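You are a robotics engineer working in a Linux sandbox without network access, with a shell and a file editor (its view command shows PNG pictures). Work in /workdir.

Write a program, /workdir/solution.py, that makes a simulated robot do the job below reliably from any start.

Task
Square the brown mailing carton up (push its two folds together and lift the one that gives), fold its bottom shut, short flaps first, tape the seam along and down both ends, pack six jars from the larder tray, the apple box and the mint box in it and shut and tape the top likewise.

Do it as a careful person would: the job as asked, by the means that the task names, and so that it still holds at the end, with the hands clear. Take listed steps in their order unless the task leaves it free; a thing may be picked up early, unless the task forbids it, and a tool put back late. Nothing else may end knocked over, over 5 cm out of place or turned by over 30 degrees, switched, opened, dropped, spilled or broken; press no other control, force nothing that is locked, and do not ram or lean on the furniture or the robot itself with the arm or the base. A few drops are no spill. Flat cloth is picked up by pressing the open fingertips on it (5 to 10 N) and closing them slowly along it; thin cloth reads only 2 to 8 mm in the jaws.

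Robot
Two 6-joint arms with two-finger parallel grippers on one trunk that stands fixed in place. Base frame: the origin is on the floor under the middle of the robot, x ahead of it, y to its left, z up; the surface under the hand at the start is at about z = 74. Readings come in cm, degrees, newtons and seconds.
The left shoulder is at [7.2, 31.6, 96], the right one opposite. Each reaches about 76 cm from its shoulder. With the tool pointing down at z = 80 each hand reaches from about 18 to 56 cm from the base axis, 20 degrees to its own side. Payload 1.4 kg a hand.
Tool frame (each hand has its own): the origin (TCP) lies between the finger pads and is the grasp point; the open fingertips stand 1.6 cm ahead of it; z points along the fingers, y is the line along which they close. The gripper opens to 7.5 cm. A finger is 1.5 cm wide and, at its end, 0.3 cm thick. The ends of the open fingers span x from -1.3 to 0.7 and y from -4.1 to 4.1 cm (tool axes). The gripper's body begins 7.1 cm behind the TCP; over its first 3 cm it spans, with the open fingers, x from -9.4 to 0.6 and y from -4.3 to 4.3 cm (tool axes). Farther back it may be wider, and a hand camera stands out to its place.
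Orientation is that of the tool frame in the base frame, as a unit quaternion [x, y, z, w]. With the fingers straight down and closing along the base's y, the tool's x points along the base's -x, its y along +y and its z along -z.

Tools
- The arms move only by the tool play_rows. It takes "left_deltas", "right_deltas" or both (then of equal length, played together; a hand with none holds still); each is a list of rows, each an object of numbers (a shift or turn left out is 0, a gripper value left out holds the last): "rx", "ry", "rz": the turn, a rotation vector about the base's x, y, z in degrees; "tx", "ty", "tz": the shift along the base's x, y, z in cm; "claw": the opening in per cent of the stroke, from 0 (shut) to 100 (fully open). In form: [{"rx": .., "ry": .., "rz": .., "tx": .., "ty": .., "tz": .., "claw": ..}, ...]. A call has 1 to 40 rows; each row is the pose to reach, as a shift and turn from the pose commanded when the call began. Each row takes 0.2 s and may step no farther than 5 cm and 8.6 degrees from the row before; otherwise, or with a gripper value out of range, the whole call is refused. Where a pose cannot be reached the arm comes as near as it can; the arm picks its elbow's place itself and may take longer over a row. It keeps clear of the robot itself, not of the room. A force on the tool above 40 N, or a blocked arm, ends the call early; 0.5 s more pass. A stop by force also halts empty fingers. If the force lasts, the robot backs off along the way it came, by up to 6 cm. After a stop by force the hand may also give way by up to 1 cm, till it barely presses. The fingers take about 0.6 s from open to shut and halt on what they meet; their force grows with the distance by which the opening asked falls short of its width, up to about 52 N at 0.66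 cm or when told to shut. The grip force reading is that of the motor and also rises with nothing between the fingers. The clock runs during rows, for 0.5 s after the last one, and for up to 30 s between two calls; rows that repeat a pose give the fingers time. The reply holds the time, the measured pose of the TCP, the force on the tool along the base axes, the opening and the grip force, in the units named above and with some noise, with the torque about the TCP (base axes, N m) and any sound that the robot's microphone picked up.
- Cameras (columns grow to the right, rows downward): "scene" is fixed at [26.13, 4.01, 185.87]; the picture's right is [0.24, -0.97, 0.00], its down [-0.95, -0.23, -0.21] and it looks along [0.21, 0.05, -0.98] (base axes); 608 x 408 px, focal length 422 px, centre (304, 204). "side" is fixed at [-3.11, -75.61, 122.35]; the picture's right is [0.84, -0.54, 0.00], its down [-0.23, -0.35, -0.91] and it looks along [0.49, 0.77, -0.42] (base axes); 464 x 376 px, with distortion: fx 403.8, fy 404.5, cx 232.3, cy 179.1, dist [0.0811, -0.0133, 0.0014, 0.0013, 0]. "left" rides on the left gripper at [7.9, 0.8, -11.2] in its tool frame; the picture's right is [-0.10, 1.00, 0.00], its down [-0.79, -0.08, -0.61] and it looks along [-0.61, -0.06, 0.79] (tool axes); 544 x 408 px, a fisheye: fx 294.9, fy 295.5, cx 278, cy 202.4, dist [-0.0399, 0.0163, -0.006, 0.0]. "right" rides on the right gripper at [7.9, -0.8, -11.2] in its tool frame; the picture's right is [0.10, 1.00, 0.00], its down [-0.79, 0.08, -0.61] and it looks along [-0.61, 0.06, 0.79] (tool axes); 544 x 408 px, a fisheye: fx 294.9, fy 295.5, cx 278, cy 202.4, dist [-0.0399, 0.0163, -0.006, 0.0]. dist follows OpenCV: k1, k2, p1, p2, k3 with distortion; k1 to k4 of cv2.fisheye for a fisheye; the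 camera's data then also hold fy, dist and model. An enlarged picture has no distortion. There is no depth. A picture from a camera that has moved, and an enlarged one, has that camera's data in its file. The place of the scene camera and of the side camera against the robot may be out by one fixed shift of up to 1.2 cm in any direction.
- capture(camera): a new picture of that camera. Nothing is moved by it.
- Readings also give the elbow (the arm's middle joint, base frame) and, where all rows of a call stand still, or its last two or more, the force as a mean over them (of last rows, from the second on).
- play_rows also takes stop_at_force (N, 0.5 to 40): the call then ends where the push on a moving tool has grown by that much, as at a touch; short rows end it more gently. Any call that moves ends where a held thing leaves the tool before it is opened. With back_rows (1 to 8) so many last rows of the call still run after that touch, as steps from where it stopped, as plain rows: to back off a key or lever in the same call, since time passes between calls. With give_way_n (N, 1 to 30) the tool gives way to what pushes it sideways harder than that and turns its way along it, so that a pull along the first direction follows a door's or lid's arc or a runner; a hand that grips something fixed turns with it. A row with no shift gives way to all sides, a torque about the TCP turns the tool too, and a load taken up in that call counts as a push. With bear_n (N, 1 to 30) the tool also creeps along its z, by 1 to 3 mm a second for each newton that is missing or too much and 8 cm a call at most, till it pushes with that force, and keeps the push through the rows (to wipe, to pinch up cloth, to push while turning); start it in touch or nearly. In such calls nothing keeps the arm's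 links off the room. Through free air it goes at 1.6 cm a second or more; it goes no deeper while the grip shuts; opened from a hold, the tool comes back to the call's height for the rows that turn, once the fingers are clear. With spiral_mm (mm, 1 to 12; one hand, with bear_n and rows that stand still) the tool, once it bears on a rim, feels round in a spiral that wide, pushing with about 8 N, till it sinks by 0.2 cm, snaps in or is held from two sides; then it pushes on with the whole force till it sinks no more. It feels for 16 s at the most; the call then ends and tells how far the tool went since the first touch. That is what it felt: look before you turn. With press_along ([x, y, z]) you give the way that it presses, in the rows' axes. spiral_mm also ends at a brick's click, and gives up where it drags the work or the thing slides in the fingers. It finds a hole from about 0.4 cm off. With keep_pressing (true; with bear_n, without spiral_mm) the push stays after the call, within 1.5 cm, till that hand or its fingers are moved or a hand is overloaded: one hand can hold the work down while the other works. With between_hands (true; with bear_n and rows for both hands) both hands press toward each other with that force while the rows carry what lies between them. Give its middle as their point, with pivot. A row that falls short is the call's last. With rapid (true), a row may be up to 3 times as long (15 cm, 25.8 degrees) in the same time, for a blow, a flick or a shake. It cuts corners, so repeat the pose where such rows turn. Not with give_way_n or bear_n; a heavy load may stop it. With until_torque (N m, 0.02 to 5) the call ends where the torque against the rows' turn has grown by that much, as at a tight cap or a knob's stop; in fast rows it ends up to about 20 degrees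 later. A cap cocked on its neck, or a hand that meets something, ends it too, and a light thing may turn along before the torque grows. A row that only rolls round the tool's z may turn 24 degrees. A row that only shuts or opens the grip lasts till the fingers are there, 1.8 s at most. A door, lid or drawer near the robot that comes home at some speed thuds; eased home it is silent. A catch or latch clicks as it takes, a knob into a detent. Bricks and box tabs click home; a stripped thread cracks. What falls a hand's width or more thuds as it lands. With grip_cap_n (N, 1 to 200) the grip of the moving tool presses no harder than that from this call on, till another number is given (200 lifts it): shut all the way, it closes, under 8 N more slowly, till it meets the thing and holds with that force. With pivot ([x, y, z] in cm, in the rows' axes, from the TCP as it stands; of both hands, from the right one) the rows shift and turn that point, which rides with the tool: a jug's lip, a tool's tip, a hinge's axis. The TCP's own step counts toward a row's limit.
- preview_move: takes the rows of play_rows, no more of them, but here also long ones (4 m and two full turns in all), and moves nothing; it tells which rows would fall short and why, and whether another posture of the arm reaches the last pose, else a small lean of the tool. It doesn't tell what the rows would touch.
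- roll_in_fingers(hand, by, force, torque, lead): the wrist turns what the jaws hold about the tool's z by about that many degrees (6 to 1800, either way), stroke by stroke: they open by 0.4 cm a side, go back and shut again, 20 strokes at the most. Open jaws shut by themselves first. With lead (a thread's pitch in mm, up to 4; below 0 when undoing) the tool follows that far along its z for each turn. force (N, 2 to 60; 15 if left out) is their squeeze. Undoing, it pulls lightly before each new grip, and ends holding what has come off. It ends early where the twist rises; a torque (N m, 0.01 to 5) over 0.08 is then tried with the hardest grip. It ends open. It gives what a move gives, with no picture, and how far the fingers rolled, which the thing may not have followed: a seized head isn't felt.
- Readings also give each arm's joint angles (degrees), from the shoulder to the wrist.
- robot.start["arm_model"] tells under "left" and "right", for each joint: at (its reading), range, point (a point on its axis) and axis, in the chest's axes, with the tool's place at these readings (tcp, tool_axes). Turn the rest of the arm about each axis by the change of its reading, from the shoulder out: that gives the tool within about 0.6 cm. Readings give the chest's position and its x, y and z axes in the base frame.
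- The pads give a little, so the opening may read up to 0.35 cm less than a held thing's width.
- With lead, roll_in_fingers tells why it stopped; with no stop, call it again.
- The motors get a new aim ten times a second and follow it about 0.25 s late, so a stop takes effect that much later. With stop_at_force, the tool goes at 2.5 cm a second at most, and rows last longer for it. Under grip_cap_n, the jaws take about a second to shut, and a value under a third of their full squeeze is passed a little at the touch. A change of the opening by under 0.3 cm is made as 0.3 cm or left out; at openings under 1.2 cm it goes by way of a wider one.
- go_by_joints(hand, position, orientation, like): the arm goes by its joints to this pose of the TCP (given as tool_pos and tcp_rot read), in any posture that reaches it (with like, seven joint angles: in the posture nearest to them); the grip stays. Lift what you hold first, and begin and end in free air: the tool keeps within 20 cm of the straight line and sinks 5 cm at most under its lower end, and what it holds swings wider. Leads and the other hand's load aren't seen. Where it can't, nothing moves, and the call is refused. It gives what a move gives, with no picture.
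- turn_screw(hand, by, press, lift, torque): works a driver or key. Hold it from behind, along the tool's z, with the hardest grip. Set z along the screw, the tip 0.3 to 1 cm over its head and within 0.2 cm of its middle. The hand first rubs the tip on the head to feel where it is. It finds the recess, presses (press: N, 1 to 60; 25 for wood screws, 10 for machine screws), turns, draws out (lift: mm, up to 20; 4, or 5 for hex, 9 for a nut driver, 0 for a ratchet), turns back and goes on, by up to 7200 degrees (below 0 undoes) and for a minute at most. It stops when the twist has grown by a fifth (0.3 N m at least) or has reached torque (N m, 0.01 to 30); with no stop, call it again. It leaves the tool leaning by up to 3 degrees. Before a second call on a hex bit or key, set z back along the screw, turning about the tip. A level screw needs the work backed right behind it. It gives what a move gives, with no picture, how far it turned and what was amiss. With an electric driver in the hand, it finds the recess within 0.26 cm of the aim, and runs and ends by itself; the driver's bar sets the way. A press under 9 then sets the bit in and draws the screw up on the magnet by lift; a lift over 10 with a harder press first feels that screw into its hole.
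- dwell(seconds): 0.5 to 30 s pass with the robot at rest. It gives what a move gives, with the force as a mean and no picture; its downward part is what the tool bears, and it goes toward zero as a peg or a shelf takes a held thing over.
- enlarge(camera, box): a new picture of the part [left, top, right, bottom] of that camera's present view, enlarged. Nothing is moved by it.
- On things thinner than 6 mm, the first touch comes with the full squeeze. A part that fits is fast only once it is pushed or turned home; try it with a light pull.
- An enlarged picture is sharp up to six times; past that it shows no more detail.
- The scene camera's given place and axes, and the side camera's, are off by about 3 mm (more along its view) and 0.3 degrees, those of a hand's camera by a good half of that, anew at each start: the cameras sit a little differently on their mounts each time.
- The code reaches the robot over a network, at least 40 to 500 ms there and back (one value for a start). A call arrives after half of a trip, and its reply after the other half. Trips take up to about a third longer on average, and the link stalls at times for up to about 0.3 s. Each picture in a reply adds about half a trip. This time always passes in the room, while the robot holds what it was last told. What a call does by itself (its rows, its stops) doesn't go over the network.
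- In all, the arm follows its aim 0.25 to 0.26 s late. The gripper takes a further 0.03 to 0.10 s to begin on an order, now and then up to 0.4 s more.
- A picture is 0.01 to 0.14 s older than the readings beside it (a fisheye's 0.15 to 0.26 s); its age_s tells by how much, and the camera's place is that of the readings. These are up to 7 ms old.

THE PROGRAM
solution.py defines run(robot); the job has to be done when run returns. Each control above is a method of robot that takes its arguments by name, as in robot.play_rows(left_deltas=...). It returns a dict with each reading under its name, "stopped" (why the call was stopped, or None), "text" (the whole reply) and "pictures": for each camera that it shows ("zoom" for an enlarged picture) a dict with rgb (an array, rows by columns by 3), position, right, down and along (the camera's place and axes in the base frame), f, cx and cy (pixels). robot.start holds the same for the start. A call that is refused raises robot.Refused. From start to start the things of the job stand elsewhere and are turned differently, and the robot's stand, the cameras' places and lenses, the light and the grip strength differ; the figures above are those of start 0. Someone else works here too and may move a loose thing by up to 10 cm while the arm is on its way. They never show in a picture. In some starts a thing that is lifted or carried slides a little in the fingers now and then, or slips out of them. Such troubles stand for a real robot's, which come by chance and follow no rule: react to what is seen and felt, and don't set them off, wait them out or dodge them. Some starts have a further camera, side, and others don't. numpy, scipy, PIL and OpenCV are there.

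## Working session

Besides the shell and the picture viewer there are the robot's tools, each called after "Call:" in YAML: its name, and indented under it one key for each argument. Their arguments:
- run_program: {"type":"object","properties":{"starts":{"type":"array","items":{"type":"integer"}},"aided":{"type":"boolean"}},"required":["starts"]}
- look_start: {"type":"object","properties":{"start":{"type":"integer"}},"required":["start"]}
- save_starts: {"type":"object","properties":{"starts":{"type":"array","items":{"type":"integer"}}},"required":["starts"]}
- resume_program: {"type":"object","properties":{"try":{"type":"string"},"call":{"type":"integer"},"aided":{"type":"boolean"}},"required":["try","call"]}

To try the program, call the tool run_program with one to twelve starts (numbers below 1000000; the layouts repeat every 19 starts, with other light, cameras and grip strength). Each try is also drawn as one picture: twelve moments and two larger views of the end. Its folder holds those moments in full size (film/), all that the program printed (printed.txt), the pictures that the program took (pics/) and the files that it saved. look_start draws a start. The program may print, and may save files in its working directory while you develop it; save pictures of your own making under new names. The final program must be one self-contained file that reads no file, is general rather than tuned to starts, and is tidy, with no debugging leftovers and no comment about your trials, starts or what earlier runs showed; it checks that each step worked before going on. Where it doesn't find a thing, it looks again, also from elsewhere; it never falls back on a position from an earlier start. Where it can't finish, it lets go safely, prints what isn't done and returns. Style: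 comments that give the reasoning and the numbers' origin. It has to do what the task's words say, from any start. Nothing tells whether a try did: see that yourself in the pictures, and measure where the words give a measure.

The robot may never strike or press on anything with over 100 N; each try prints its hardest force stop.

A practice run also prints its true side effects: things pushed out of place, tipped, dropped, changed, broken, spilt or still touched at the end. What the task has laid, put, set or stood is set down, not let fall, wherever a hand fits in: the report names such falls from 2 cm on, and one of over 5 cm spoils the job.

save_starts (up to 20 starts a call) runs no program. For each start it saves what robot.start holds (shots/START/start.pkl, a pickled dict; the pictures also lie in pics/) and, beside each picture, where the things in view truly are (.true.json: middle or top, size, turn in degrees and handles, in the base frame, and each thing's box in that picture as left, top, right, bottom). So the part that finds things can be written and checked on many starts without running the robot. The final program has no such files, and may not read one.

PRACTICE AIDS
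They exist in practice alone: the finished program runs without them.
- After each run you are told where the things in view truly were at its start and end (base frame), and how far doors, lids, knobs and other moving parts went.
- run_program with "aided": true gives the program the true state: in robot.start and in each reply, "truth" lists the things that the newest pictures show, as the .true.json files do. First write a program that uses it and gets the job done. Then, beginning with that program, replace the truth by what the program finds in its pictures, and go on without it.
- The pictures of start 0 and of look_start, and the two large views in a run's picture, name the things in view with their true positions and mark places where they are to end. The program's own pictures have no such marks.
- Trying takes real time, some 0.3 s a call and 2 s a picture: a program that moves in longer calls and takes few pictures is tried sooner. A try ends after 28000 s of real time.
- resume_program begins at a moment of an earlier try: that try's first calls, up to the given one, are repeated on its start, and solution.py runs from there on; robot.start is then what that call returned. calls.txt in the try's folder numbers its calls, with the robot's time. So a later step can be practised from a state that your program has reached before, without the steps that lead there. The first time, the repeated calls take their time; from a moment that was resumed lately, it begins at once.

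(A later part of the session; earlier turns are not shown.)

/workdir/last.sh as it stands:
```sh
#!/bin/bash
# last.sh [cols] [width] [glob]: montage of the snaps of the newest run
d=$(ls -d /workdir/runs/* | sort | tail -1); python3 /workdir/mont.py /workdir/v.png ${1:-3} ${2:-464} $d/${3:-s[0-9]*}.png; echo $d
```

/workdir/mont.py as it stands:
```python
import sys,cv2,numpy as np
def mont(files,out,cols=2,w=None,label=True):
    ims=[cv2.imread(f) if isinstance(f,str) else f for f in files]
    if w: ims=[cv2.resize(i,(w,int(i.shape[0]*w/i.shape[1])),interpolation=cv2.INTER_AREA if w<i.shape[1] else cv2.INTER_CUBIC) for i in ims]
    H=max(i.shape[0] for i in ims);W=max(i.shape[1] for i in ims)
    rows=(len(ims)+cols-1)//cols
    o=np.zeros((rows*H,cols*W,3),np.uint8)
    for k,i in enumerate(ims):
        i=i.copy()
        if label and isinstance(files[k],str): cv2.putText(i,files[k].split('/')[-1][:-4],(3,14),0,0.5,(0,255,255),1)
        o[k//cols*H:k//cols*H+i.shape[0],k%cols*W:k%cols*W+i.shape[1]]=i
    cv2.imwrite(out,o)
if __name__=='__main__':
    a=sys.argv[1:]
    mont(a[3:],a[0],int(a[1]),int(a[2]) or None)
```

```bash
cd /workdir; cat src/c_see.py src/d_calib.py src/e_job.py src/dev.py
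```

```text
# ---------------------------------------------------------------- perception

def blur(a, sigma):
    return cv2.GaussianBlur(a, (0, 0), sigma)


def disc(radius):
    n = 2 * max(1, int(round(radius))) + 1
    return cv2.getStructuringElement(cv2.MORPH_ELLIPSE, (n, n))


def pick(image, px, mode=cv2.INTER_LINEAR):
    """The image's values at an array of pixels of any shape."""
    flat = np.ascontiguousarray(px, np.float32).reshape(-1, 2)
    n = len(flat)
    flat = np.pad(flat, ((0, -n % 1024), (0, 0))).reshape(-1, 1024, 2)
    out = cv2.remap(image, flat, None, mode)
    return out.reshape((-1,) + image.shape[2:])[:n].reshape(px.shape[:-1] + image.shape[2:])


def sample(view, pts, mask=None):
    """Colours of base-frame points in a view, and which of them it shows."""
    px = view.pixel(pts)
    if mask is None:
        mask = np.pad(np.ones(np.subtract(view.rgb.shape[:2], 4), np.uint8), 2)
    seen = (pick(mask, px, cv2.INTER_NEAREST) > 0) & ((pts - view.pose.p) @ view.pose.R[:, 2] > 1)
    return pick(view.rgb, px).astype(np.float32), seen


def grid(frame, xs, ys, res):
    """Points of a frame's x-y plane laid out as a map: x up, y to the left."""
    X, Y = np.meshgrid(np.arange(xs[1], xs[0], -res), np.arange(ys[1], ys[0], -res), indexing="ij")
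    return frame(np.stack([X, Y, np.zeros_like(X)], -1))


class BenchMap(View):
    """Enlarged scene pictures joined into one that looks straight down from the scene camera's place."""
    RES = 0.15
    XS, YS = (12.0, 88.0), (-72.0, 68.0)

    def __init__(self, tiles):
        self.points = grid(Pose((0, 0, TABLE)), self.XS, self.YS, self.RES)
        total, weight = 0.0, 0.0
        for tile in tiles:
            colours, seen = sample(tile, self.points)
            w = cv2.distanceTransform(seen.astype(np.uint8), cv2.DIST_L2, 3)
            total, weight = total + colours * w[..., None], weight + w
        self.seen = weight > 0
        eye = tiles[0].pose.p
        View.__init__(self, dict(
            rgb=(total / np.maximum(weight, 1e-3)[..., None]).round().astype(np.uint8), position=eye,
            right=-EY, down=-EX, along=-EZ, f=(eye[2] - TABLE) / self.RES,
            cx=(self.YS[1] - eye[1]) / self.RES + 0.5, cy=(self.XS[1] - eye[0]) / self.RES + 0.5))


def map_bench(rig):
    """Covers the bench with enlarged scene pictures of about 0.13 cm a pixel."""
    scene = rig.look("scene")
    height, width = scene.rgb.shape[:2]
    px = scene.pixel(grid(Pose((0, 0, TABLE)), (18, 80), (-64, 58), 3.0)).reshape(-1, 2)
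    px = px[np.all((px > 0) & (px < (width, height)), axis=1)]
    size = np.minimum(1.0, 0.13 * scene.f[0] / (scene.pose.p[2] - TABLE)) * vec(width, height)
    low, high = px.min(0), px.max(0)
    steps = [np.linspace(low[k], max(low[k], high[k] - size[k]), 1 + math.ceil(max(0, high[k] - low[k] - size[k]) / (size[k] - 6)))
             for k in (0, 1)]
    tiles = []
    for u in steps[0]:
        for v in steps[1]:
            corner = np.minimum(vec(u, v), vec(width, height) - size)
            if np.all((px >= corner) & (px <= corner + size), axis=1).sum() > 3:
                tiles.append(rig.zoom("scene", [*corner, *(corner + size)]))
    return BenchMap(tiles)


def place(x, y, yaw, z=TABLE):
    return Pose((x, y, z), rot(EZ, yaw))


def log_colours(rgb):
    """Logarithms, so that a step between two colours is as strong in dim light as in bright."""
    return np.log(np.asarray(rgb, np.float32) + 8)


def find_flat_carton(bench):
    """The flat carton's frame (x toward its top flaps, y toward its left fold) by its outline, creases and two slots."""
    res, best = 0.2, (-np.inf, None)

    def score_map(frame, half):
        pts = grid(frame, (-half, half), (-half - 6, half + 6), res)
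        img = blur(log_colours(sample(bench, pts)[0]), 0.8)
        across, along = (np.minimum(np.linalg.norm(g, axis=-1), 0.06) for g in np.gradient(img, axis=(0, 1)))
        grey = img.mean(-1)
        slot = np.clip(np.minimum(np.roll(grey, 4, 1), np.roll(grey, -4, 1)) - grey, 0, 0.4)
        crease = np.clip(np.minimum(np.roll(grey, 4, 0), np.roll(grey, -4, 0)) - grey, -0.05, 0.08)

        def line(image, x, y, dx, dy):
            mean = cv2.blur(image, (max(1, round(dy / res)), max(1, round(dx / res))))
            return ndimage.shift(mean, (x / res, y / res), order=0)

        total = 0.0
        for s in (-1, 1):
            total = (total + np.log(0.01 + line(across, s * FLAT_WIDE / 2, 0, 0, FLAT_LONG - 2))
                     + np.log(0.01 + line(along, 0, s * FLAT_LONG / 2, FLAT_WIDE - 2, 0))
                     + np.log(0.03 + line(slot, s * 8.7, FLAT_LONG / 2 - WIDE - 0.1, 6, 0))
                     + np.log(0.07 + line(crease, s * DEEP / 2, 0, 0, FLAT_LONG - 2)))
        k = np.unravel_index(np.argmax(total), total.shape)
        return total[k], Pose(pts[k], frame.R)

    for yaw in np.arange(-40, 40.1, 2.0):
        best = max(best, score_map(place(43, 0, yaw, TABLE + 1.1), 36), key=lambda b: b[0])
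    rough = best[1]
    for turn in np.arange(-1.5, 1.6, 0.5):
        best = max(best, score_map(rough.turned(EZ, turn), 16), key=lambda b: b[0])
    return place(*best[1].p[:2], heading(best[1].R[:, 0])), best[0]


# --------------------------------------------------------------- calibration

def grain(rgb, valid, sigma):
    """The wood's pattern without light and shade: a band pass, scaled to even contrast."""
    g, k = log_colours(rgb.mean(-1)), valid.astype(np.float32)
    d = (blur(g * k, sigma) / (blur(k, sigma) + 1e-4) - blur(g * k, 3 * sigma) / (blur(k, 3 * sigma) + 1e-4)) * k
    return d / np.sqrt(blur(d * d, 5 * sigma) / (blur(k, 5 * sigma) + 1e-3) + 0.006 ** 2)


def beside_fingers(view):
    """Mask of a hand picture without the black gripper and the lens's dark corners."""
    dark = cv2.morphologyEx((view.rgb.max(-1) < 60).astype(np.uint8), cv2.MORPH_OPEN, np.ones((7, 7), np.uint8))
    mask = 1 - cv2.dilate(dark, np.ones((15, 15), np.uint8))
    mask[300:] = mask[:3] = mask[:, :3] = mask[:, -3:] = 0
    return mask


def locate_camera(bench, bare, view, pivot):
    """A hand camera's true pose, found by laying its picture of the bench over the map; None if they don't match."""
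    res, first = bench.RES, view.pose
    col, row = bench.pixel(vec(*(first.p + 10 * first.R[:, 2])[:2], TABLE)).astype(int)
    part = (slice(max(row - 200, 0), row + 200), slice(max(col - 200, 0), col + 200))
    pts, rgb, known = bench.points[part], bench.rgb[part].astype(np.float32), bare[part]
    near = np.linalg.norm(pts[..., :2] - first.p[:2], axis=-1) < 1.3 * (first.p[2] - TABLE)
    mask = beside_fingers(view)

    # The error is mostly a turn about the fingertips: try each yaw, and let a shift stand in for the tilt.
    wood, best = np.pad(grain(rgb[::2, ::2], known[::2, ::2], 1.0), 14), (-np.inf, None)
    for yaw in np.arange(-9, 9.1, 1.5):
        view.pose = first.turned(EZ, yaw, pivot)
        colours, seen = sample(view, pts[::2, ::2], mask)
        match = cv2.matchTemplate(wood, grain(colours, seen & near[::2, ::2], 1.0), cv2.TM_CCORR)
        shift = (14 - np.array(np.unravel_index(match.argmax(), match.shape))) * 2 * res
        best = max(best, (match.max(), view.pose.shifted(vec(*shift, 0))), key=lambda b: b[0])
    view.pose = best[1]

    # Gauss-Newton on all six freedoms; places that don't correlate (things, shadows) lose their weight.
    for sigma, skip, rounds in ((1.5, 2, 8), (1.0, 2, 6), (1.2, 1, 5)):
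        p, k, n = pts[::skip, ::skip], known[::skip, ::skip], near[::skip, ::skip]
        a = grain(rgb[::skip, ::skip], k, sigma)
        for _ in range(rounds):
            colours, seen = sample(view, p, mask)
            b = grain(colours, seen & n & k, sigma)
            use = cv2.erode((seen & n & k).astype(np.uint8), np.ones((5, 5), np.uint8)) > 0
            alike = (blur(a * b, 8 * sigma) / np.sqrt(blur(a * a, 8 * sigma) * blur(b * b, 8 * sigma) + 1e-3))[use]
            if use.sum() < 1000:
                return None
            weight = np.clip(alike, 0, 1) ** 3 / (1 + (a - b)[use] ** 2)
            slope = -np.stack(np.gradient((a + b) / 2), -1)[use] / (res * skip)
            ray = p[use] - view.pose.p
            normal = np.column_stack([slope, -(slope * ray[:, :2]).sum(1) / ray[:, 2]])
            J = np.hstack([normal, np.radians(np.cross(ray, normal))])
            change = 1.3 * np.linalg.solve(J.T @ (J * weight[:, None]) + np.eye(6), J.T @ (weight * (b - a)[use]))
            view.pose = Pose(view.pose.p + change[:3], from_rotvec(change[3:]) @ view.pose.R)
    good = (alike > 0.6).sum() > 8000 and np.abs(change).max() < 0.04
    return view.pose if good else None


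def fit_arms(shots, nadir):
    """Both arms' models and the map's scale from (side, joints, read tool pose, read camera pose, true camera pose)."""
    def misfits(x):
        models = {s: ArmModel(s, ArmModel.USUAL + x[14 * k:14 * k + 14] * ArmModel.SPREAD) for k, s in enumerate(SIDES)}
        rows = []
        for side, q, read, camera, found in shots:
            guess = models[side].true_pose(q, read) @ models[side].mount @ read.inv() @ camera
            place_ = nadir + (1 + 0.006 * x[28]) * (guess.p - nadir)
            rows.append(np.r_[(found.p - place_) / 0.07, rotvec(found.R @ guess.R.T) / 0.15])
        return models, np.array(rows)

    x = np.zeros(29)
    for loss in ("linear", "cauchy"):
        x = optimize.least_squares(lambda v: np.r_[misfits(v)[1].ravel(), v], x, loss=loss, f_scale=2.5, max_nfev=8).x
    models, rows = misfits(x)
    return models, 0.006 * x[28], np.sqrt((rows ** 2).mean(1))


# Looks for the left arm (the right one mirrors them): place, heading, lean, and turns about the tool's x and z.
CALIBRATION_LOOKS = (((38, 44, 96), 45, 15, 10, 0), ((52, 36, 94), -25, 25, -15, -20), ((54, 20, 93), 10, 15, 15, -35),
                     ((46, 16, 95), -45, 25, 0, 15), ((32, 18, 91), -10, 0, -15, -45), ((30, 30, 97), 0, 20, 20, 55),
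                     ((44, 40, 92), 15, 5, -20, 50), ((28, 44, 93), 50, 5, 0, -40))


def calibrate(rig, bench, bare):
    """The motors' readings are some degrees off: measure both arms against the scene camera's map."""
    shots = []
    for rise in (0.0, 2.5):
        for (x, y, z), yaw, lean, swing, roll in CALIBRATION_LOOKS:
            goals = {}
            for side in SIDES:
                s = hand_sign(side)
                goals[side] = Pose((x - rise, s * y, z + rise), down(s * yaw, lean) @ rot(EX, s * swing) @ rot(EZ, s * roll))
            rig.move(**goals, step=4.5, turn=8.2, hold=1)
            for side, arm in rig.arms.items():
                view = rig.look(side)
                camera = arm.read @ (arm.at @ arm.model.mount).inv() @ view.pose
                found = locate_camera(bench, bare, view, arm.at.p)
                if found is not None:
                    shots.append((side, arm.q, arm.read, camera, found))
        models, scale, misfit = fit_arms(shots, vec(*bench.pose.p[:2], TABLE))
        good = [sum(shot[0] == side and m < 2.5 for shot, m in zip(shots, misfit)) for side in SIDES]
        if min(good) >= 4:
            break
    else:
        raise Failed("the hand cameras could not be matched with the scene camera")
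    for side, arm in rig.arms.items():
        arm.refit(models[side])
    # A map that came out too large was taken from lower down than the camera's data say.
    rig.scene_drop = (bench.pose.p[2] - TABLE) * scale / (1 + scale)
    bench.pose = bench.pose.shifted(-rig.scene_drop * EZ)
    return good, misfit


# ----------------------------------------------------------------- the job


def tip_at(point, R, tip=TIP):
    return Pose(point - R @ tip, R)


PARK = {s: Pose((14, 56 * hand_sign(s), 98), down(60 * hand_sign(s))) for s in SIDES}


class Job:
    def __init__(self, robot):
        self.rig = Rig(robot)

    def survey(self):
        rig = self.rig
        rig.move(**PARK, step=4.5, turn=8.2)
        bench = map_bench(rig)
        flat, _ = find_flat_carton(bench)
        inside = np.abs(flat.inv()(bench.points))
        bare = bench.seen & ((inside[..., 0] > FLAT_WIDE / 2 + 3) | (inside[..., 1] > FLAT_LONG / 2 + 3))
        print(calibrate(rig, bench, bare), rig.scene_drop, [a.model.numbers for a in rig.arms.values()])
        self.flat, _ = find_flat_carton(bench)
        self.bench = bench


# ---- dev helpers
FLUSH=1
import pickle, os, time, sys, io
np.set_printoptions(precision=2, suppress=True, linewidth=200)
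NCALL = [0]; LAST = {}
_call = Rig.call
def _counted(self, name, **a):
    r = _call(self, name, **a)
    NCALL[0] += 1
    if r.get('stopped'): print('  [%d] %s STOPPED: %s' % (NCALL[0], name, r['stopped'][:90]))
    if name == 'play_rows':
        for l in r['text'].split('\n'):
            if l.split(':')[0].split('_')[0] not in ('left','right','time','chest position','chest axes') and l.strip() and 'joints allow' not in l and not l.startswith('stop'): print('  [%d] |' % NCALL[0], l[:300])
    if 'truth' in r:
        Rig.truth = r['truth']
        for x in Rig.truth: LAST[x['name']] = x
    if 'time' in r: Rig.time = r['time']
    with open('states.pkl', 'ab') as f: pickle.dump((NCALL[0], _plain(self.arms), Rig.truth), f)
    return r
Rig.call = _counted
Rig.truth = []; Rig.time = 0
_play = Rig.play
def _checked(self, tracks, **o):
    for s, tr in tracks.items():
        rooms = [self.arms[s].room(p, f) for p, c, f in tr]
        if min(rooms) < 0.5:
            k = int(np.argmin(rooms)); print('  [%d] LIMIT %s room %.1f at row %d/%d' % (NCALL[0] + 1, s, rooms[k], k, len(tr)), tr[k][0].p, self.arms[s].joints_for(tr[k][0], tr[k][2]).round(0))
    return _play(self, tracks, **o)
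Rig.play = _checked
def show(rig, tag, sides=SIDES):
    for s in sides:
        a = rig.arms[s]
        print('[%d] %s %s aim' % (NCALL[0], tag, s[0]), a.aim.p.round(1), 'err', a.at.p - a.aim.p, rotvec(a.at.R @ a.aim.R.T).round(1), 'F', a.force.round(0), 'gap', a.gap, 'q', a.q.round(0).astype(int))
def truth(name, t=None):
    return [x for x in (t or Rig.truth) if x['name'] == name]
def tshow(tag=''):
    o = []
    for x in Rig.truth:
        n = x['name'].replace('brown mailing carton', 'C')
        if 'now' in x: o.append('%s=%.0f' % (n[2:].replace(' flap','').replace(' bottom','B').replace(' top','T').replace(' wall','W'), x['now']))
        elif n in ('C', 'red tape gun'): o.append('%s %s yaw %.0f tilt %s' % (n, x['centre'], x['yaw'], x.get('tilt')))
    print('[%d] T %s:' % (NCALL[0], tag), '; '.join(sorted(o)))
def save(name, v):
    cv2.imwrite(name + '.png', cv2.cvtColor(v.rgb if isinstance(v, View) else v, cv2.COLOR_RGB2BGR))
NSNAP = [0]
def snap(rig, p, half=22, cams=('scene', 'side'), tag=''):
    for cam in cams:
        if cam in SIDES: z = rig.look(cam)
        elif cam == 'scene': z = rig.close_up(np.array(p, float), half)
        else:
            v = getattr(rig, 'sideview', None)
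            if v is None: continue
            c = v.pixel(p); h = half * v.f[0] / np.linalg.norm(v.pose.p - p)
            H, W = v.rgb.shape[:2]
            hw, hh = min(h * W / H, W / 2), min(h, H / 2)
            c = np.clip(c, [hw, hh], [W - hw, H - hh])
            z = rig.zoom(cam, [c[0] - hw, c[1] - hh, c[0] + hw, c[1] + hh])
        save('s%02d_%s_%s' % (NSNAP[0], tag, cam), z); NSNAP[0] += 1
    tshow(tag)
def _plain(o):
    if isinstance(o, (Pose, View, Arm, ArmModel, Rig, Job)) or type(o).__module__ == Pose.__module__ and hasattr(o, '__dict__') and not isinstance(o, type):
        return ('__obj__', type(o).__name__, {k: _plain(v) for k, v in o.__dict__.items() if k not in ('robot', 'left', 'right') or not isinstance(o, Rig)})
    if isinstance(o, dict): return {k: _plain(v) for k, v in o.items()}
    if isinstance(o, list): return [_plain(v) for v in o]
    if isinstance(o, tuple): return tuple(_plain(v) for v in o)
    return o
def _live(o):
    if isinstance(o, tuple) and len(o) == 3 and isinstance(o[0], str) and o[0] == '__obj__':
        c = globals()[o[1]]; x = c.__new__(c); x.__dict__.update({k: _live(v) for k, v in o[2].items()}); return x
    if isinstance(o, dict): return {k: _live(v) for k, v in o.items()}
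    if isinstance(o, list): return [_live(v) for v in o]
    if isinstance(o, tuple): return tuple(_live(v) for v in o)
    return o
def checkpoint(job, name):
    job.rig.call('dwell', seconds=0.5)
    job.truth_ = Rig.truth
    pickle.dump((NCALL[0], _plain(job)), open('ck_%s.pkl' % name, 'wb'))
    print('CHECKPOINT', name, 'call', NCALL[0], 'time', Rig.time)
def begin(robot, run=None, name=None, at=None):
    if run is None:
        job = Job(robot)
        if 'side' in robot.start['pictures']: job.rig.sideview = View(robot.start['pictures']['side'])
        return job
    NCALL[0], o = pickle.load(open('/workdir/runs/%s/ck_%s.pkl' % (run, name), 'rb'))
    job = _live(o); rig = job.rig
    rig.robot = robot; rig.left, rig.right = rig.arms['left'], rig.arms['right']
    for a in rig.arms.values():
        if not hasattr(a,'push'): a.load, a.contact, a.push, a.lag = (np.zeros(3), 0.0), TIP, np.zeros(3), np.zeros(6)
    Rig.truth = getattr(job, 'truth_', None) or robot.start.get('truth', [])
    if at:
        with open('/workdir/runs/%s/states.pkl' % at[0], 'rb') as f:
            while NCALL[0] != at[1] or f.tell() == 0: NCALL[0], arms, Rig.truth = pickle.load(f)
        rig.arms = _live(arms); rig.left, rig.right = rig.arms['left'], rig.arms['right']
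    for x in Rig.truth: LAST[x['name']] = x
    return job
def jacobian(side, q):
    T0 = arm_frames(side, q)[-1]; J = np.zeros((6, 6))
    for k in range(6):
        d = np.zeros(6); d[k] = 0.01; T = arm_frames(side, q + d)[-1]
        J[:, k] = np.r_[(T.p - T0.p) / 100, np.radians(rotvec(T.R @ T0.R.T))] / math.radians(0.01)
    return J

def tframe():
    t = truth('brown mailing carton inside')[0]
    return place(t['top'][0], t['top'][1], t['yaw'] + 90) @ Pose((4.2, -7.5, 0))
def theta():
    w = [x['now'] if 'back' not in x['name'] else 180 - x['now'] for x in Rig.truth if 'wall' in x['name']]
    return round(w[0], 1) if w else None
def tbox():
    """true frame of the carton: origin at the middle of the front wall's inner face; x to the top flaps, y to the left fold"""
    t = truth('brown mailing carton')[0]
    return place(t['centre'][0], t['centre'][1], t['yaw'] + 90)
def tgun():
    t = LAST.get('red tape gun') or dict(centre=[53.1,-31.4,76.9], yaw=15.0)
    return place(t['centre'][0], t['centre'][1], t['yaw'], t['centre'][2]) @ Pose((-2.33, -1.62, 0))
def wrench(arm):
    """outside force and torque (about TCP, base axes) from the motors' lag"""
    return np.linalg.solve(jacobian(arm.side, arm.q).T, -arm.lag / ArmModel.SOFT)
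def tall(*words):
    for x in Rig.truth:
        if any(w in x['name'] for w in words): print('   ', {k: v for k, v in x.items() if k != 'box'})
def tstand():
    """true frame of the standing carton: on the table, x = long axis toward near-left"""
    t = truth('brown mailing carton inside')
    if t: return place(*t[0]['top'][:2], 135 + wrap(t[0]['yaw'] - 135, 180))
    t = truth('brown mailing carton')[0]; h = 135 + wrap(t['yaw'] - 135, 180)
    return place(*t['centre'][:2], h) @ Pose((0, -7.68 if t['centre'][2] > 83 else 7.68, 0))
def flaps(which='bottom'):
    return ' '.join('%s=%.0f' % (x['name'].split()[3][0].upper(), x['now']) for x in sorted(Rig.truth, key=lambda x: x['name']) if which + ' flap' in x['name'])
def arm_balls(side, pose, gap):
    sh, el, pi, ce, _ = arm_frames(side, solve_arm(side, pose)[0])
    return np.vstack([placed(pose, hand_shape(gap)), chain(sh, el, 3.6), chain(el, pi, 3.4), chain(pi, ce, 3.6)])
def apart(a, b):
    return np.min(np.linalg.norm(a[:, None, :3] - b[None, :, :3], axis=-1) - a[:, None, 3] - b[None, :, 3])
def flap_block(S, out, half, z, a):
    side = np.cross(EZ, out); F = Pose(half * out + z * EZ, np.column_stack([out, side, EZ])).turned(side, -a)
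    return Block(S @ F @ Pose((0.17, 0, 3.75)), (0.35, 14.4 if half > 10 else 22, 7.5))
_play2 = Rig.play
def _apart(self, tracks, **o):
    n = len(next(iter(tracks.values()))); worst = (99, 0)
    for k in range(n):
        e = {s: tracks[s][k][:2] if s in tracks else (a.aim, a.claw) for s, a in self.arms.items()}
        worst = min(worst, (apart(*[arm_balls(s, p, c * .075) for s, (p, c) in e.items()]), k))
    if worst[0] < 0.3: print('  [%d] LIMIT arms apart %.1f at row %d/%d' % (NCALL[0] + 1, *worst, n))
    return _play2(self, tracks, **o)
if os.environ.get('DRY'): Rig.play = _apart
```

```bash
cd /workdir; cat exp/flaps.py exp/tape.py exp/e52_.py; cat build.sh; python3 dry.py | tail -30
```

```text
def on(out,half,z,a,r=6.0,gap=0.0,u=0):
    a=math.radians(a); n=out*math.cos(a)+EZ*math.sin(a); d=-out*math.sin(a)+EZ*math.cos(a)
    return half*out+z*EZ+r*d+(0.175+gap)*n+u
def rep(rig,tag,which='bottom'):
    L,R=rig.left,rig.right
    print(NCALL[0],tag,flaps(which),'th',theta(),'F',L.force.round(0),R.force.round(0),'gap',L.gap,[(t['centre'],t['yaw']) for t in truth('brown mailing carton')])
def ang(n,which='bottom'): return 99 if os.environ.get('DRY') else ([x['now'] for x in Rig.truth if n+' '+which in x['name']] or [99])[0]
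def fold_pose(out,h,a,u,g=3.3,up=0,wide=0):
    short=abs(out[0])>.5
    g=wide+(np.interp(a,[0,10,20,30,40,52,62,72,82,90],[3.1,2.25,1.65,1.2,.8,.8,1.7,2.6,3.1,g]))
    if short: half,z,base,rho=11.18,h-.4,down(-90,18),np.interp(a,[0,52,62,90],[50,50,46,15])
    else: half,z,base,rho=7.68,h,down(180,58),np.interp(a,[0,52,62,72,82,90],[50,50,44,22,8,0])
    ax=np.cross(out,EZ); Rm=rot(ax,rho)@base
    P=on(out,half,z,a,r=7.6,u=u)-np.interp(a,[0,40,60,80],[1.8,1.6,1.6,1.9])*rot(ax,max(a,rho))@EZ
    return tip_at(P+up*EZ,Rm,vec(.5,np.sign(out@base[:,1])*g/2,1.6)),g
def back_pose(out,h,a,y=-.5):
    Rm=rot(EX,-14 if out[0]<0 else -8)@down(heading(-out),-30); k=np.interp(a,[0,45,65,75],[3,2.4,2,0])
    return tip_at(on(out,11.18,h-.4,a,r=np.interp(a,[65,75],[7.6,5.6]),u=y*EY),Rm,vec(-.5-.69*k,0,1.6-.72*k))
def bar_pose(h,up,y=2.8): return tip_at(vec(5.8,y,h-.22+up),rot(EX,-max(up-2,0)*2)@down(180,-35),vec(-.5,0,1.6))
def close_flaps(rig,job,h,first=0,over=105,which='bottom'):
    L,R=rig.left,rig.right; END=vec(.3,0,1.6)
    S=tstand().shifted(job.off)
    def play(**tr):
        rig.play({s:t+t[-1:] for s,t in tr.items()},slides=True)
    def tr(tag,arm):
        T=S.inv()@tstand().shifted(job.off)
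        print(NCALL[0],tag,flaps(which),'th',theta(),'C',T.p[:2].round(1),'%.0f'%heading(T.R[:,0]),'err',(S.R.T@(arm.at(TIP)-arm.aim(TIP))).round(1),'F',(S.R.T@arm.force).round(0))
    def fold(arm,out,u,stops,f,g=3.3,a0=0):
        P=fold_pose(out,h,0,u,g)[0]; arm.contact=vec(.5,np.sign(out@P.R[:,1])*1.0,.5)
        for a1 in stops:
            rows=[]; c=arm.claw*.075
            for a in np.linspace(a0,a1,1+math.ceil((a1-a0)/5)):
                P,w=fold_pose(out,h,a,u,g); rows.append((S@P,c/.075,-EZ*f*np.interp(a,[0,10,25,50,65],[1,1,.85,.85,1])))
                if abs(w-c)>.33: c=w
            rows.append((rows[-1][0],c/.075,rows[-1][2]))
            play(**{arm.side:rows}); tr('%s %d g%.2f'%(out[:2],a1,arm.gap),arm); a0=a1
    def onto(arm,out,u,g=3.3,via=[]):
        P=S@fold_pose(out,h,0,u,wide=1.4)[0]; o=S.R@out
        rig.move(**{arm.side:via+[P.shifted(5.6*EZ)]},claw=4.5/.075); rig.move(**{arm.side:P.shifted(.7*EZ)},step=1.2); arm.contact=vec(.5,np.sign(o@P.R[:,1])*1.5,0)
        rig.move(**{arm.side:S@fold_pose(out,h,0,u)[0]},claw=3.1/.075,push=-4*EZ,rows=3,hold=1); tr('on',arm)
    if first<=0:
        R.contact=vec(-2,0,0)
        for out in (-EX,EX):
            S=tstand().shifted(job.off); P=S@back_pose(out,h,0)
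            via=[Pose(S(-14,8,h+11),S.R@down(-90,24))] if out[0]<0 else [Pose(S(-2,0,h+11),S.R@down(-90,24))]
            rig.move(right=via+[P.shifted(2.5*EZ),P.shifted(.6*EZ)],claw=0,turn=8.2); a0=0
            for a1 in (20,45,over):
                play(right=[(S@back_pose(out,h,a),0,S.R@(-EZ*np.interp(a,[0,30,90],[1.5,3.2,4])-out*np.interp(a,[0,30,90],[.5,.9,0]))) for a in np.linspace(a0,a1,1+math.ceil((a1-a0)/6))]); tr('%s %d'%(out[:2],a1),R); a0=a1
            if ang('left' if out[0]>0 else 'right',which)<80: return False
            rig.call('dwell',seconds=1.5)
            rig.move(right=[S@back_pose(out,h,a) for a in (85,65)]+[(S@back_pose(out,h,60)).shifted(4.5*EZ)],push=0,step=1.5); tr('off',R)
    S=tstand().shifted(job.off)
    if first<=1:
        R.contact=vec(-5,0,-1.55)
        rig.move(right=S@bar_pose(h,5.5),claw=0)
        rig.move(right=S@bar_pose(h,-.5),push=-5*EZ,step=.8); tr('bar',R); 
    if first<=1.5:
        S=tstand().shifted(job.off)
        onto(L,-EY,8.2*EX,via=[(S@fold_pose(-EY,h,0,8.2*EX)[0]).shifted(S.R@vec(10,-1,3))])
        fold(L,-EY,8.2*EX,(52,),6)
    if ang('back',which)<35: return False
    if first<=2:
        A=(52,55,57,58,62,68,75,82,90); U=(-.5,-.5,.5,3,5.5,6,6,6,6)
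        F=[fold_pose(-EY,h,a,8.2*EX) for a in A]; G=[F[0][1]]+[g for P,g in F]
        play(left=[(S@P,g/.075,-6*EZ) for (P,_),g in zip(F,G)],right=[(S@bar_pose(h,u),0,-5*EZ*(u<0)) for u in U]); tr('A 90',L); R.contact=END
        rig.move(right=Pose(S(-3,0,h+8),S.R@down(-90,24)))
    if ang('back',which)<70: return False
    def ra(gap=0): return S@tip_at(on(-EY,7.68,h,90,r=5.8,gap=gap,u=-2*EX),down(-90,18),END)
    if first<=3:
        S=tstand().shifted(job.off)
        rig.move(right=ra(1.5),step=2); rig.move(right=ra(),push=-14*EZ,step=.5); tr('pinned',R)
        rig.move(left=L.aim.shifted(S.R@vec(1,0,2.5)),push=0,step=1)
        onto(L,EY,6.5*EX,4.8,via=[L.aim.shifted(S.R@vec(9,0,4)),(S@fold_pose(EY,h,0,6.5*EX,4.8)[0]).shifted(S.R@vec(6,1,3.2))])
        fold(L,EY,6.5*EX,(52,90),6,4.8)
        L.contact=END; rig.move(left=L.aim,push=-20*EZ,rows=3)
    if ang('front',which)<70: return False
    rig.move(right=ra(4),push=0,step=1.2); tr('released',L)
    R.contact=TIP
    rig.move(right=[R.aim.shifted(vec(-2,-16,0)),Pose((44,-38,95),down(10,20))],step=4)
    return True
GRIP_B=Pose((-1.6,0,-0.7),down(180)); ROLLER=vec(16.45,-3.4,0)
def gun_pose(C,u,z,psi,y=0):
    gx=-EZ*math.cos(math.radians(psi))-EX*math.sin(math.radians(psi)); gy=-EX*math.cos(math.radians(psi))+EZ*math.sin(math.radians(psi))
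    return C@Pose((u,y,z),np.column_stack([gx,gy,np.cross(gx,gy)]))@Pose(-ROLLER)@GRIP_B
def seam_path(s,r=1.2,half=11.35):
    """roller centre (u,z) and inward normal; s = tape length from the middle of the top; corners take 2 units"""
    k=np.sign(s) or 1; d=abs(s)-half
    if d<=0: return s,r,-EZ
    a=math.radians(min(d/2,1)*90); n=vec(k*math.sin(a),0,math.cos(a))
    return k*half+r*n[0],r*n[2]-max(d-2,0),-n
def tape_seam(rig,job,h,which='bottom',stage=0):
    L,R=rig.left,rig.right
    S=tstand().shifted(job.off); C=S.shifted((h+.25)*EZ); R.contact=GRIP_B.inv()(ROLLER); fix=np.zeros(3)
    def roller(): return C.inv()(R.at(R.contact))
    def tr(tag):
        T=S.inv()@tstand().shifted(job.off)
        print(NCALL[0],tag,flaps(which),'C',T.p[:2].round(1),'%.0f'%heading(T.R[:,0]),'roller',roller().round(1),'F',(S.R.T@R.force).round(0))
    def go(tag,*pts,step=.8):
        rows=[]
        for p,q in zip(pts,pts[1:]):
            n=math.ceil(max(math.hypot(q[0]-p[0],q[1]-p[1])/step,abs(q[2]-p[2])/4,abs(q[3]-p[3])/2,abs(q[4]-p[4])/2,.1))
            for v in np.linspace(p,q,n+1)[1:]: rows.append((gun_pose(C,v[0]+fix[0],v[1]+fix[2],v[2],y=fix[1]),0,C.R@vec(v[3],0,v[4])))
        rig.play({'right':rows+rows[-1:]}); tr(tag); return pts[-1]
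    def settle(p):
        for _ in range(3):
            miss=vec(p[0],0,p[1])-roller()
            if np.abs(miss).max()<.45: break
            fix[:]+=miss*.8; go(' settle',p,p)
    p=go('near',(-19,-2,-15,0,0),(-13.6,-5,-10,0,0),step=1.5); settle(p); fix[::2]=0
    p=go('press',p,(-12.55,-5,-10,6,0))
    p=go('up',p,(-12.55,-4.2,-9,6,.7),(-12.55,-.9,-3,6,.7))
    p=go('corner',p,(-12.7,-.7,-3,.5,0),(-12.7,1,-1,.5,0),(-11.8,1.7,0,0,0),(-10.2,1.7,0,0,0)); settle(p); fix[2]=0
    p=go('down',p,(-10.2,1.2,0,0,-6.5)); fix[0]=0
    p=go('along',p,(-3,1.2,5,.5,-6.5))
    P=C@tip_at(vec(9,-5.8,0),rot(level(90+140),-50)@down(140+45),vec(.3,0,1.6)); L.contact=vec(.3,0,1.6)
    rig.move(left=L.aim.shifted(2.5*EZ),push=0,step=1); rig.move(left=P.shifted(2*EZ),claw=0); rig.move(left=P,step=.7); rig.move(left=P,push=-16*EZ,rows=3); tr('held')
    p=go('along',p,(4,1.2,12,.5,-6.5),(8,1.2,25,.5,-6.5),(10.1,1.2,36,.3,-6.5))
    p=go('corner',p,(10.3,1.5,38,0,0),(12.2,1.5,44,0,0),(13.1,.6,48,0,0),(13.1,-1,50,0,0)); settle(p); fix[0]=0
    p=go('press',p,(12.55,-1,50,-6,0)); fix[2]=0
    p=go('wall',p,(12.55,-5.1,50,-6,-.5)); snap(rig,C(5,0,0),half=14)
    for psi in (42,34,26):
        p=go('cut %d'%psi,p,(12.55,-5.1,psi,-5,0))
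    p=go('off',p,(13.2,-5.1,26,0,0),(16,-5,30,0,0))
    p=go('up',p,(16,3,30,0,0),step=1.5)
    p=go('away',p,(-6,6,0,0,0),step=2.5)
    rig.move(left=L.aim.shifted(2.5*EZ),push=0,step=1); rig.move(left=Pose(S(30,-3,h+2),S.R@down(180,25))); snap(rig,C(0,0,0),half=16,cams=('scene','side','left'))
def fetch_gun(rig,job):
    R=rig.right; G=tgun().shifted(job.off)
    A=Pose((-3.4,0,-0.7),down(0,25)); B=GRIP_B
    rig.move(right=[(G@A).shifted(7*EZ),G@A],claw=60,step=2.5); rig.move(right=G@A,claw=0,hold=3)
    R.load=(A.inv()(4,1.5,0),3.7); H=place(35,-46,60,76.9)
    rig.move(right=[(G@A).shifted(6*EZ),(H@A).shifted(6*EZ),(H@A).shifted(.8*EZ)],step=2.5)
    R.load=(np.zeros(3),0)
    rig.move(right=H@A,step=.5); rig.move(right=H@A,claw=60,hold=2)
    mid=Pose(H.p+vec(0,0,12),down(-25))
    rig.move(right=[(H@A).shifted(8*EZ),mid,(H@B).shifted(8*EZ),H@B],step=2.5,turn=8); rig.move(right=H@B,claw=0,hold=3)
    R.load=(B.inv()(4,1.5,0),3.7)
    rig.move(right=(H@B).shifted(14*EZ),step=2.5); return H
def stand_up(rig,job,box,c1,hd,low=12.3):
    L=rig.left; L.contact=TIP
    hold=Pose((0.5,7.68,-12.3+1.5),tool_axes(rot(EY,-42)@EZ,EX))
    def held(b,p): return b@hold.turned(EX,p,vec(0,7.68,-4.8))
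    grip=held(box,18); back=grip.shifted(-5*grip.R[:,2])
    rig.move(left=[back.shifted(3*EZ),back],claw=100); rig.move(left=grip,step=1.5)
    rig.move(left=grip,claw=0,hold=4,grip_cap_n=20)
    corners=np.array([[x,y,z] for x in (-11,11) for y in (-7.85,7.85) for z in (-12.3,low)])
    path=[]
    for t in np.linspace(0,1,13):
        b=Pose(box.p+t*(c1-box.p),rot(EZ,t*(hd-heading(box.R[:,0])))@rot(box.R[:,0],90*t)@box.R)
        b.p[2]+=TABLE+min(1,t*8)*2.0-b(corners)[:,2].min(); path.append(held(b,18-8*t))
    rig.move(left=path,step=1.5,turn=5)
    end=held(b.shifted(-2*EZ),0)
    rig.move(left=end,step=0.5,turn=3)
    rig.move(left=end,claw=50,hold=2,grip_cap_n=200); rig.move(left=end.shifted(-5*end.R[:,2])); rig.move(left=Pose((20,42,100),down(0,20)))
def run(robot):
    job=begin(robot,'019_start2','d'); h=17.2; rig=job.rig; L,R=rig.left,rig.right
    T=tbox().shifted(job.off); th=theta(); L.contact=R.contact=TIP
    box=T@Pose((0,-15*math.cos(math.radians(th)),0.35+15*math.sin(math.radians(th))-7.5),np.column_stack([EY,EZ,EX]))
    stand_up(rig,job,box,vec(42,-8,0),126); rep(rig,'stands')
    if os.environ.get('DRY'): globals()['tstand']=lambda: place(42,-8,126).shifted(-job.off)
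    checkpoint(job,'e')
    ok=close_flaps(rig,job,h); S=tstand().shifted(job.off)
    if not ok: return
    H=fetch_gun(rig,job); C=S.shifted(17.4*EZ)
    rig.move(right=[Pose((42,-40,102),(H@GRIP_B).toward(gun_pose(C,-17,0,-15),.3).R),gun_pose(C,-19,-2,-15)])
    checkpoint(job,'g')
    tape_seam(rig,job,h)
    checkpoint(job,'h')
#!/bin/bash
# build.sh exp/file.py : dev build
cd /workdir; cat src/[a-z]_*.py src/dev.py $1 > solution.py; python3 -m py_compile solution.py

dry time 175
```

Call:
resume_program:
  try: "019_start2"
  call: 75
  aided: true

```text
start 2: the program ran to its end; ended at 349 s after 86 calls; force stops 0; side effects: pc gun is still touched; picture: runs/052_start2/film.png
truly, at the start (base frame, cm): brown mailing carton middle [42.4, 0.3, 74.2], turned -110.0 degrees; jar middle [57.4, 30.7, 77.7], turned -90.0 degrees; brown mailing carton inside top [38.4, 1.7, 81.8], turned -110.0 degrees; jar middle [57.4, 22.3, 77.7], turned -81.0 degrees; jar middle [49.5, 30.7, 77.7], turned -81.0 degrees; jar middle [49.5, 22.3, 77.7], turned -99.0 degrees; jar middle [41.6, 30.7, 77.7], turned -99.0 degrees; jar middle [41.6, 22.3, 77.7], turned -90.0 degrees; apple box middle [43.8, -51.8, 77.6], turned -102.0 degrees; mint box middle [56.1, -49.3, 77.6], turned -58.0 degrees; brown mailing carton back bottom flap middle [29.1, -10.8, 75.1], turned to 0.0 degrees (shut 90.0, open 0.0); brown mailing carton back wall middle [37.1, -13.8, 75.1], turned to 178.0 degrees (shut 90.0, open 0.0); brown mailing carton right bottom flap middle [28.2, -14.2, 74.4], turned to -0.0 degrees (shut 90.0, open 0.0); brown mailing carton right wall middle [35.9, -17.1, 74.4], turned to 2.0 degrees (shut 90.0, open 0.0); brown mailing carton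 back top flap middle [45.2, -16.8, 75.1], turned to 0.0 degrees (shut 90.0, open 0.0); brown mailing carton right top flap middle [43.6, -19.9, 74.4], turned to -0.0 degrees (shut 90.0, open 0.0)
truly, at the end (base frame, cm): brown mailing carton middle [38.0, -12.2, 86.4], turned -50.0 degrees; jar middle [57.4, 30.7, 77.7], turned -90.0 degrees; brown mailing carton inside top [43.9, -7.3, 90.6], turned -50.0 degrees; jar middle [57.4, 22.3, 77.7], turned -81.0 degrees; jar middle [49.5, 30.7, 77.7], turned -81.0 degrees; jar middle [49.5, 22.3, 77.7], turned -99.0 degrees; jar middle [41.6, 30.7, 77.7], turned -99.0 degrees; jar middle [41.6, 22.3, 77.7], turned -90.0 degrees; apple box middle [43.8, -51.8, 77.6], turned -102.0 degrees; mint box middle [56.1, -49.3, 77.6], turned -58.0 degrees; red tape gun middle [49.6, -16.6, 111.1], turned 31.0 degrees; brown mailing carton left wall middle [36.7, 1.2, 86.4], turned to 89.2 degrees (shut 90.0, open 0.0); brown mailing carton left bottom flap middle [39.1, -1.7, 90.8], turned to 89.6 degrees (shut 90.0, open 0.0); brown mailing carton left top flap middle [36.7, 1.2, 78.2], turned to 0.0 degrees (shut 90.0, open 0.0); brown mailing carton right bottom flap middle [48.7, -12.9, 90.9], turned to 89.6 degrees (shut 90.0, open 0.0); brown mailing carton front bottom flap middle [40.9, -9.8, 91.3], turned to 88.7 degrees (shut 90.0, open 0.0)
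truly, parts that move: brown mailing carton back bottom flap turns from 90 (shut) to 0 (open) degrees: 0 at the start, -11 to 90.4 on the way, 88 at the end; brown mailing carton back wall turns from 90 (shut) to 0 (open) degrees: 178 at the start, 87.8 to 178 on the way, 90.8 at the end; brown mailing carton right bottom flap turns from 90 (shut) to 0 (open) degrees: -0 at the start, -0 to 110 on the way, 89.6 at the end; brown mailing carton right wall turns from 90 (shut) to 0 (open) degrees: 2 at the start, 2 to 92.2 on the way, 88.8 at the end; brown mailing carton back top flap turns from 90 (shut) to 0 (open) degrees: 0 at the start, 0 to 0 on the way, 0 at the end; brown mailing carton right top flap turns from 90 (shut) to 0 (open) degrees: -0 at the start, -0 to -0 on the way, -0 at the end; brown mailing carton left bottom flap turns from 90 (shut) to 0 (open) degrees: 0 at the start, 0 to 105.2 on the way, 89.6 at the end; brown mailing carton left wall turns from 90 (shut) to 0 (open) degrees: 92.2 at the start, 88.8 to 92.2 on the way, 89.2 at the end
 1. 5.]
115 [0. 1.] 90 g4.83 B=90 F=84 L=90 R=90 th 88.9 C [-0.1 -1.3] -0 err [ 0.3  1.7 -0.5] F [10.  2. 18.]
117 released B=90 F=84 L=90 R=90 th 88.9 C [-0.1 -1.3] -0 err [ 0.5  1.7 -1.3] F [-1.  2. 26.]
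CHECKPOINT g call 128 time 287.6
129 near B=90 F=84 L=90 C [0. 0.] -0 roller [-13.4   1.1  -5.3] F [-1. -0. -4.]
130  settle B=90 F=84 L=90 C [0. 0.] -0 roller [-13.6   0.1  -4.8] F [ 1.  1. -4.]
131 press B=90 F=84 L=90 C [0. 0.] -0 roller [-12.7   0.2  -5.5] F [-8. -0. -4.]
  [132] | heard: rip
132 up B=90 F=84 L=90 C [0. 0.] -0 roller [-12.7   0.2  -1.4] F [-7.  1. -5.]
133 corner B=90 F=84 L=90 C [0. 0.] -0 roller [-11.4  -0.3   2. ] F [-2. -1. -2.]
134  settle B=90 F=84 L=90 C [0. 0.] -0 roller [-10.1  -0.6   2.2] F [-2. -0. -1.]
135  settle B=90 F=84 L=90 C [0. 0.] -0 roller [-10.1  -0.5   2.3] F [-1. -1. -0.]
136  settle B=90 F=84 L=90 C [0. 0.] -0 roller [-10.1  -0.4   2.3] F [-1. -1.  0.]
137 down B=90 F=84 L=90 C [0. 0.] -0 roller [-9.8  0.2  2.2] F [0. 2. 9.]
138 along B=90 F=84 L=90 C [0. 0.] -0 roller [-3.9  0.1  2.2] F [-2.  0.  6.]
  [139] | heard: snap, rip
142 held B=88 F=89 L=90 C [ 0.6 -0.4] -2 roller [-3.   0.5  1.7] F [0. 0. 6.]
  [143] | heard: rip, rip
143 along B=88 F=89 L=90 C [ 0.6 -0.4] -2 roller [9.9 0.7 1.6] F [-2.  1.  5.]
  [144] | heard: rip
144 corner B=88 F=89 L=90 C [ 0.6 -0.4] -2 roller [13.6  1.1 -1.3] F [-1.  0. -3.]
145  settle B=88 F=89 L=90 C [ 0.6 -0.4] -2 roller [13.2  0.2 -1.1] F [-1.  1. -4.]
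  [146] | heard: rip
146 press B=88 F=89 L=90 C [-0.1 -1.1] 2 roller [12.5  0.5 -1.2] F [ 5. -1. -6.]
  [147] | heard: rip
147 wall B=88 F=89 L=90 C [-0.1 -1.1] 2 roller [12.4  0.6 -5.7] F [ 6.  1. -3.]
[149] T : C [38.0, -12.2, 86.4] yaw -50 tilt 90; backB=88; backW=91; frontB=89; leftB=90; leftW=89; red tape gun [30.5, 7.7, 98.4] yaw -51 tilt 91
  [150] | heard: snap
150 cut 42 B=88 F=89 L=90 C [-0.1 -1.1] 2 roller [12.3  0.6 -5.6] F [ 8. -0. -5.]
151 cut 34 B=88 F=89 L=90 C [-0.1 -1.2] 2 roller [12.7  0.5 -5.4] F [ 8. -1. -4.]
152 cut 26 B=88 F=89 L=90 C [-0.1 -1.2] 2 roller [13.  -0.4 -4.6] F [ 8. -2. -2.]
153 off B=88 F=89 L=90 C [-0.1 -1.2] 2 roller [16.5  0.3 -5.4] F [-2.  2. -3.]
154 up B=88 F=89 L=90 C [-0.1 -1.2] 2 roller [16.4  0.2  2.8] F [ 1. -1. -6.]
155 away B=88 F=89 L=90 C [-0.1 -1.2] 2 roller [-6.2  0.3  5.7] F [ 1.  1. -5.]
[160] T : C [38.0, -12.2, 86.4] yaw -50 tilt 90; frontB=89; leftB=90; leftT=0; leftW=89; red tape gun [49.6, -16.6, 111.1] yaw 32 tilt 91; rightB=90
CHECKPOINT h call 161 time 348.9
```

```bash
cd /workdir; head -60 runs/052_start2/printed.txt; ./last.sh 3 600
```

```text
83 stands F=1 L=0 R=-0 th 90.1 F [-1. -0. -1.] [ 0. -1.  0.] gap 3.71 [([35.2, -12.7, 86.4], -54.0)]
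CHECKPOINT e call 84 time 167.5
86 [-1. -0.] 20 B=-0 F=1 R=14 th 89.7 C [ 0.5 -0.1] 0 err [-0.3 -0.   0.3] F [-3. -0.  5.]
87 [-1. -0.] 45 B=-0 F=1 R=43 th 89.6 C [ 0.8 -0.1] 0 err [-0.  -0.   0.1] F [0. 0. 6.]
88 [-1. -0.] 105 B=-0 F=1 R=110 th 90.2 C [ 0.8 -0.1] 0 err [-0.2  0.2 -0. ] F [-1.  2.  3.]
90 off B=-0 F=1 L=0 R=62 th 89.9 C [ 0.8 -0.1] 0 err [-0.1 -0.  -0.1] F [-0.  0. -1.]
92 [1. 0.] 20 B=-0 F=1 L=12 R=62 th 89.8 C [-0.6 -0. ] 0 err [0.2 0.1 0.2] F [3. 2. 4.]
93 [1. 0.] 45 B=-0 F=1 L=42 R=62 th 89.8 C [-0.7 -0.1] 0 err [-0.1  0.   0.1] F [-0.  1.  5.]
94 [1. 0.] 105 B=-0 F=1 L=105 th 90.0 C [-1.3 -0.1] 0 err [0.7 0.1 0.6] F [ 3. -0.  7.]
96 off B=-0 F=1 L=59 R=62 th 90.1 C [-1.5 -0. ] 0 err [ 0.1 -0.1 -0.1] F [ 0.  1. -1.]
98 bar B=-0 F=0 L=98 R=91 th 89.6 C [ 0.2 -0. ] 0 err [-0.2 -0.  -0.1] F [1. 3. 3.]
101 on B=1 F=0 L=98 R=91 th 89.6 C [0. 0.] 0 err [ 0.4 -0.  -0.6] F [-2. -0.  3.]
  [102] play_rows STOPPED: stopped in row 9 (left hand): the held thing left the tool; the commanded pose is now the 
  [103] play_rows STOPPED: stopped in row 3 (left hand): the held thing left the tool; the commanded pose is now the 
104 [-0. -1.] 52 g0.82 B=52 F=0 L=100 R=93 th 89.8 C [0.2 0.4] 1 err [ 0.5 -0.  -1. ] F [ 2. -1.  7.]
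105 A 90 B=90 F=0 L=90 th 88.8 C [-0.1  0.2] 2 err [-0.2  0.3 -0.5] F [-0. -1.  9.]
108 pinned B=90 F=0 L=90 R=90 th 88.8 C [ 0.  -0.1] -0 err [ 0.   0.3 -0.2] F [ 0.  1. 23.]
  [112] play_rows STOPPED: stopped in row 3 (left hand): the held thing left the tool; the commanded pose is now the 
112 on B=90 F=1 L=90 R=90 th 88.8 C [-0.1 -0.1] -0 err [0. 0. 0.] F [ 0. -0.  1.]
  [113] play_rows STOPPED: stopped in row 15 (left hand): the held thing left the tool; the commanded pose is now the
114 [0. 1.] 52 g0.92 B=90 F=50 L=90 R=90 th 88.9 C [-0.1 -0.9] -0 err [ 0.2 -0.1 -0.9] F [0. 1. 5.]
115 [0. 1.] 90 g4.83 B=90 F=84 L=90 R=90 th 88.9 C [-0.1 -1.3] -0 err [ 0.3  1.7 -0.5] F [10.  2. 18.]
117 released B=90 F=84 L=90 R=90 th 88.9 C [-0.1 -1.3] -0 err [ 0.5  1.7 -1.3] F [-1.  2. 26.]
CHECKPOINT g call 128 time 287.6
129 near B=90 F=84 L=90 C [0. 0.] -0 roller [-13.4   1.1  -5.3] F [-1. -0. -4.]
130  settle B=90 F=84 L=90 C [0. 0.] -0 roller [-13.6   0.1  -4.8] F [ 1.  1. -4.]
131 press B=90 F=84 L=90 C [0. 0.] -0 roller [-12.7   0.2  -5.5] F [-8. -0. -4.]
  [132] | heard: rip
132 up B=90 F=84 L=90 C [0. 0.] -0 roller [-12.7   0.2  -1.4] F [-7.  1. -5.]
133 corner B=90 F=84 L=90 C [0. 0.] -0 roller [-11.4  -0.3   2. ] F [-2. -1. -2.]
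134  settle B=90 F=84 L=90 C [0. 0.] -0 roller [-10.1  -0.6   2.2] F [-2. -0. -1.]
135  settle B=90 F=84 L=90 C [0. 0.] -0 roller [-10.1  -0.5   2.3] F [-1. -1. -0.]
136  settle B=90 F=84 L=90 C [0. 0.] -0 roller [-10.1  -0.4   2.3] F [-1. -1.  0.]
137 down B=90 F=84 L=90 C [0. 0.] -0 roller [-9.8  0.2  2.2] F [0. 2. 9.]
138 along B=90 F=84 L=90 C [0. 0.] -0 roller [-3.9  0.1  2.2] F [-2.  0.  6.]
  [139] | heard: snap, rip
142 held B=88 F=89 L=90 C [ 0.6 -0.4] -2 roller [-3.   0.5  1.7] F [0. 0. 6.]
  [143] | heard: rip, rip
143 along B=88 F=89 L=90 C [ 0.6 -0.4] -2 roller [9.9 0.7 1.6] F [-2.  1.  5.]
  [144] | heard: rip
144 corner B=88 F=89 L=90 C [ 0.6 -0.4] -2 roller [13.6  1.1 -1.3] F [-1.  0. -3.]
145  settle B=88 F=89 L=90 C [ 0.6 -0.4] -2 roller [13.2  0.2 -1.1] F [-1.  1. -4.]
  [146] | heard: rip
146 press B=88 F=89 L=90 C [-0.1 -1.1] 2 roller [12.5  0.5 -1.2] F [ 5. -1. -6.]
  [147] | heard: rip
147 wall B=88 F=89 L=90 C [-0.1 -1.1] 2 roller [12.4  0.6 -5.7] F [ 6.  1. -3.]
[149] T : C [38.0, -12.2, 86.4] yaw -50 tilt 90; backB=88; backW=91; frontB=89; leftB=90; leftW=89; red tape gun [30.5, 7.7, 98.4] yaw -51 tilt 91
  [150] | heard: snap
150 cut 42 B=88 F=89 L=90 C [-0.1 -1.1] 2 roller [12.3  0.6 -5.6] F [ 8. -0. -5.]
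151 cut 34 B=88 F=89 L=90 C [-0.1 -1.2] 2 roller [12.7  0.5 -5.4] F [ 8. -1. -4.]
152 cut 26 B=88 F=89 L=90 C [-0.1 -1.2] 2 roller [13.  -0.4 -4.6] F [ 8. -2. -2.]
153 off B=88 F=89 L=90 C [-0.1 -1.2] 2 roller [16.5  0.3 -5.4] F [-2.  2. -3.]
154 up B=88 F=89 L=90 C [-0.1 -1.2] 2 roller [16.4  0.2  2.8] F [ 1. -1. -6.]
155 away B=88 F=89 L=90 C [-0.1 -1.2] 2 roller [-6.2  0.3  5.7] F [ 1.  1. -5.]
[160] T : C [38.0, -12.2, 86.4] yaw -50 tilt 90; frontB=89; leftB=90; leftT=0; leftW=89; red tape gun [49.6, -16.6, 111.1] yaw 32 tilt 91; rightB=90
CHECKPOINT h call 161 time 348.9
/workdir/runs/052_start2
```

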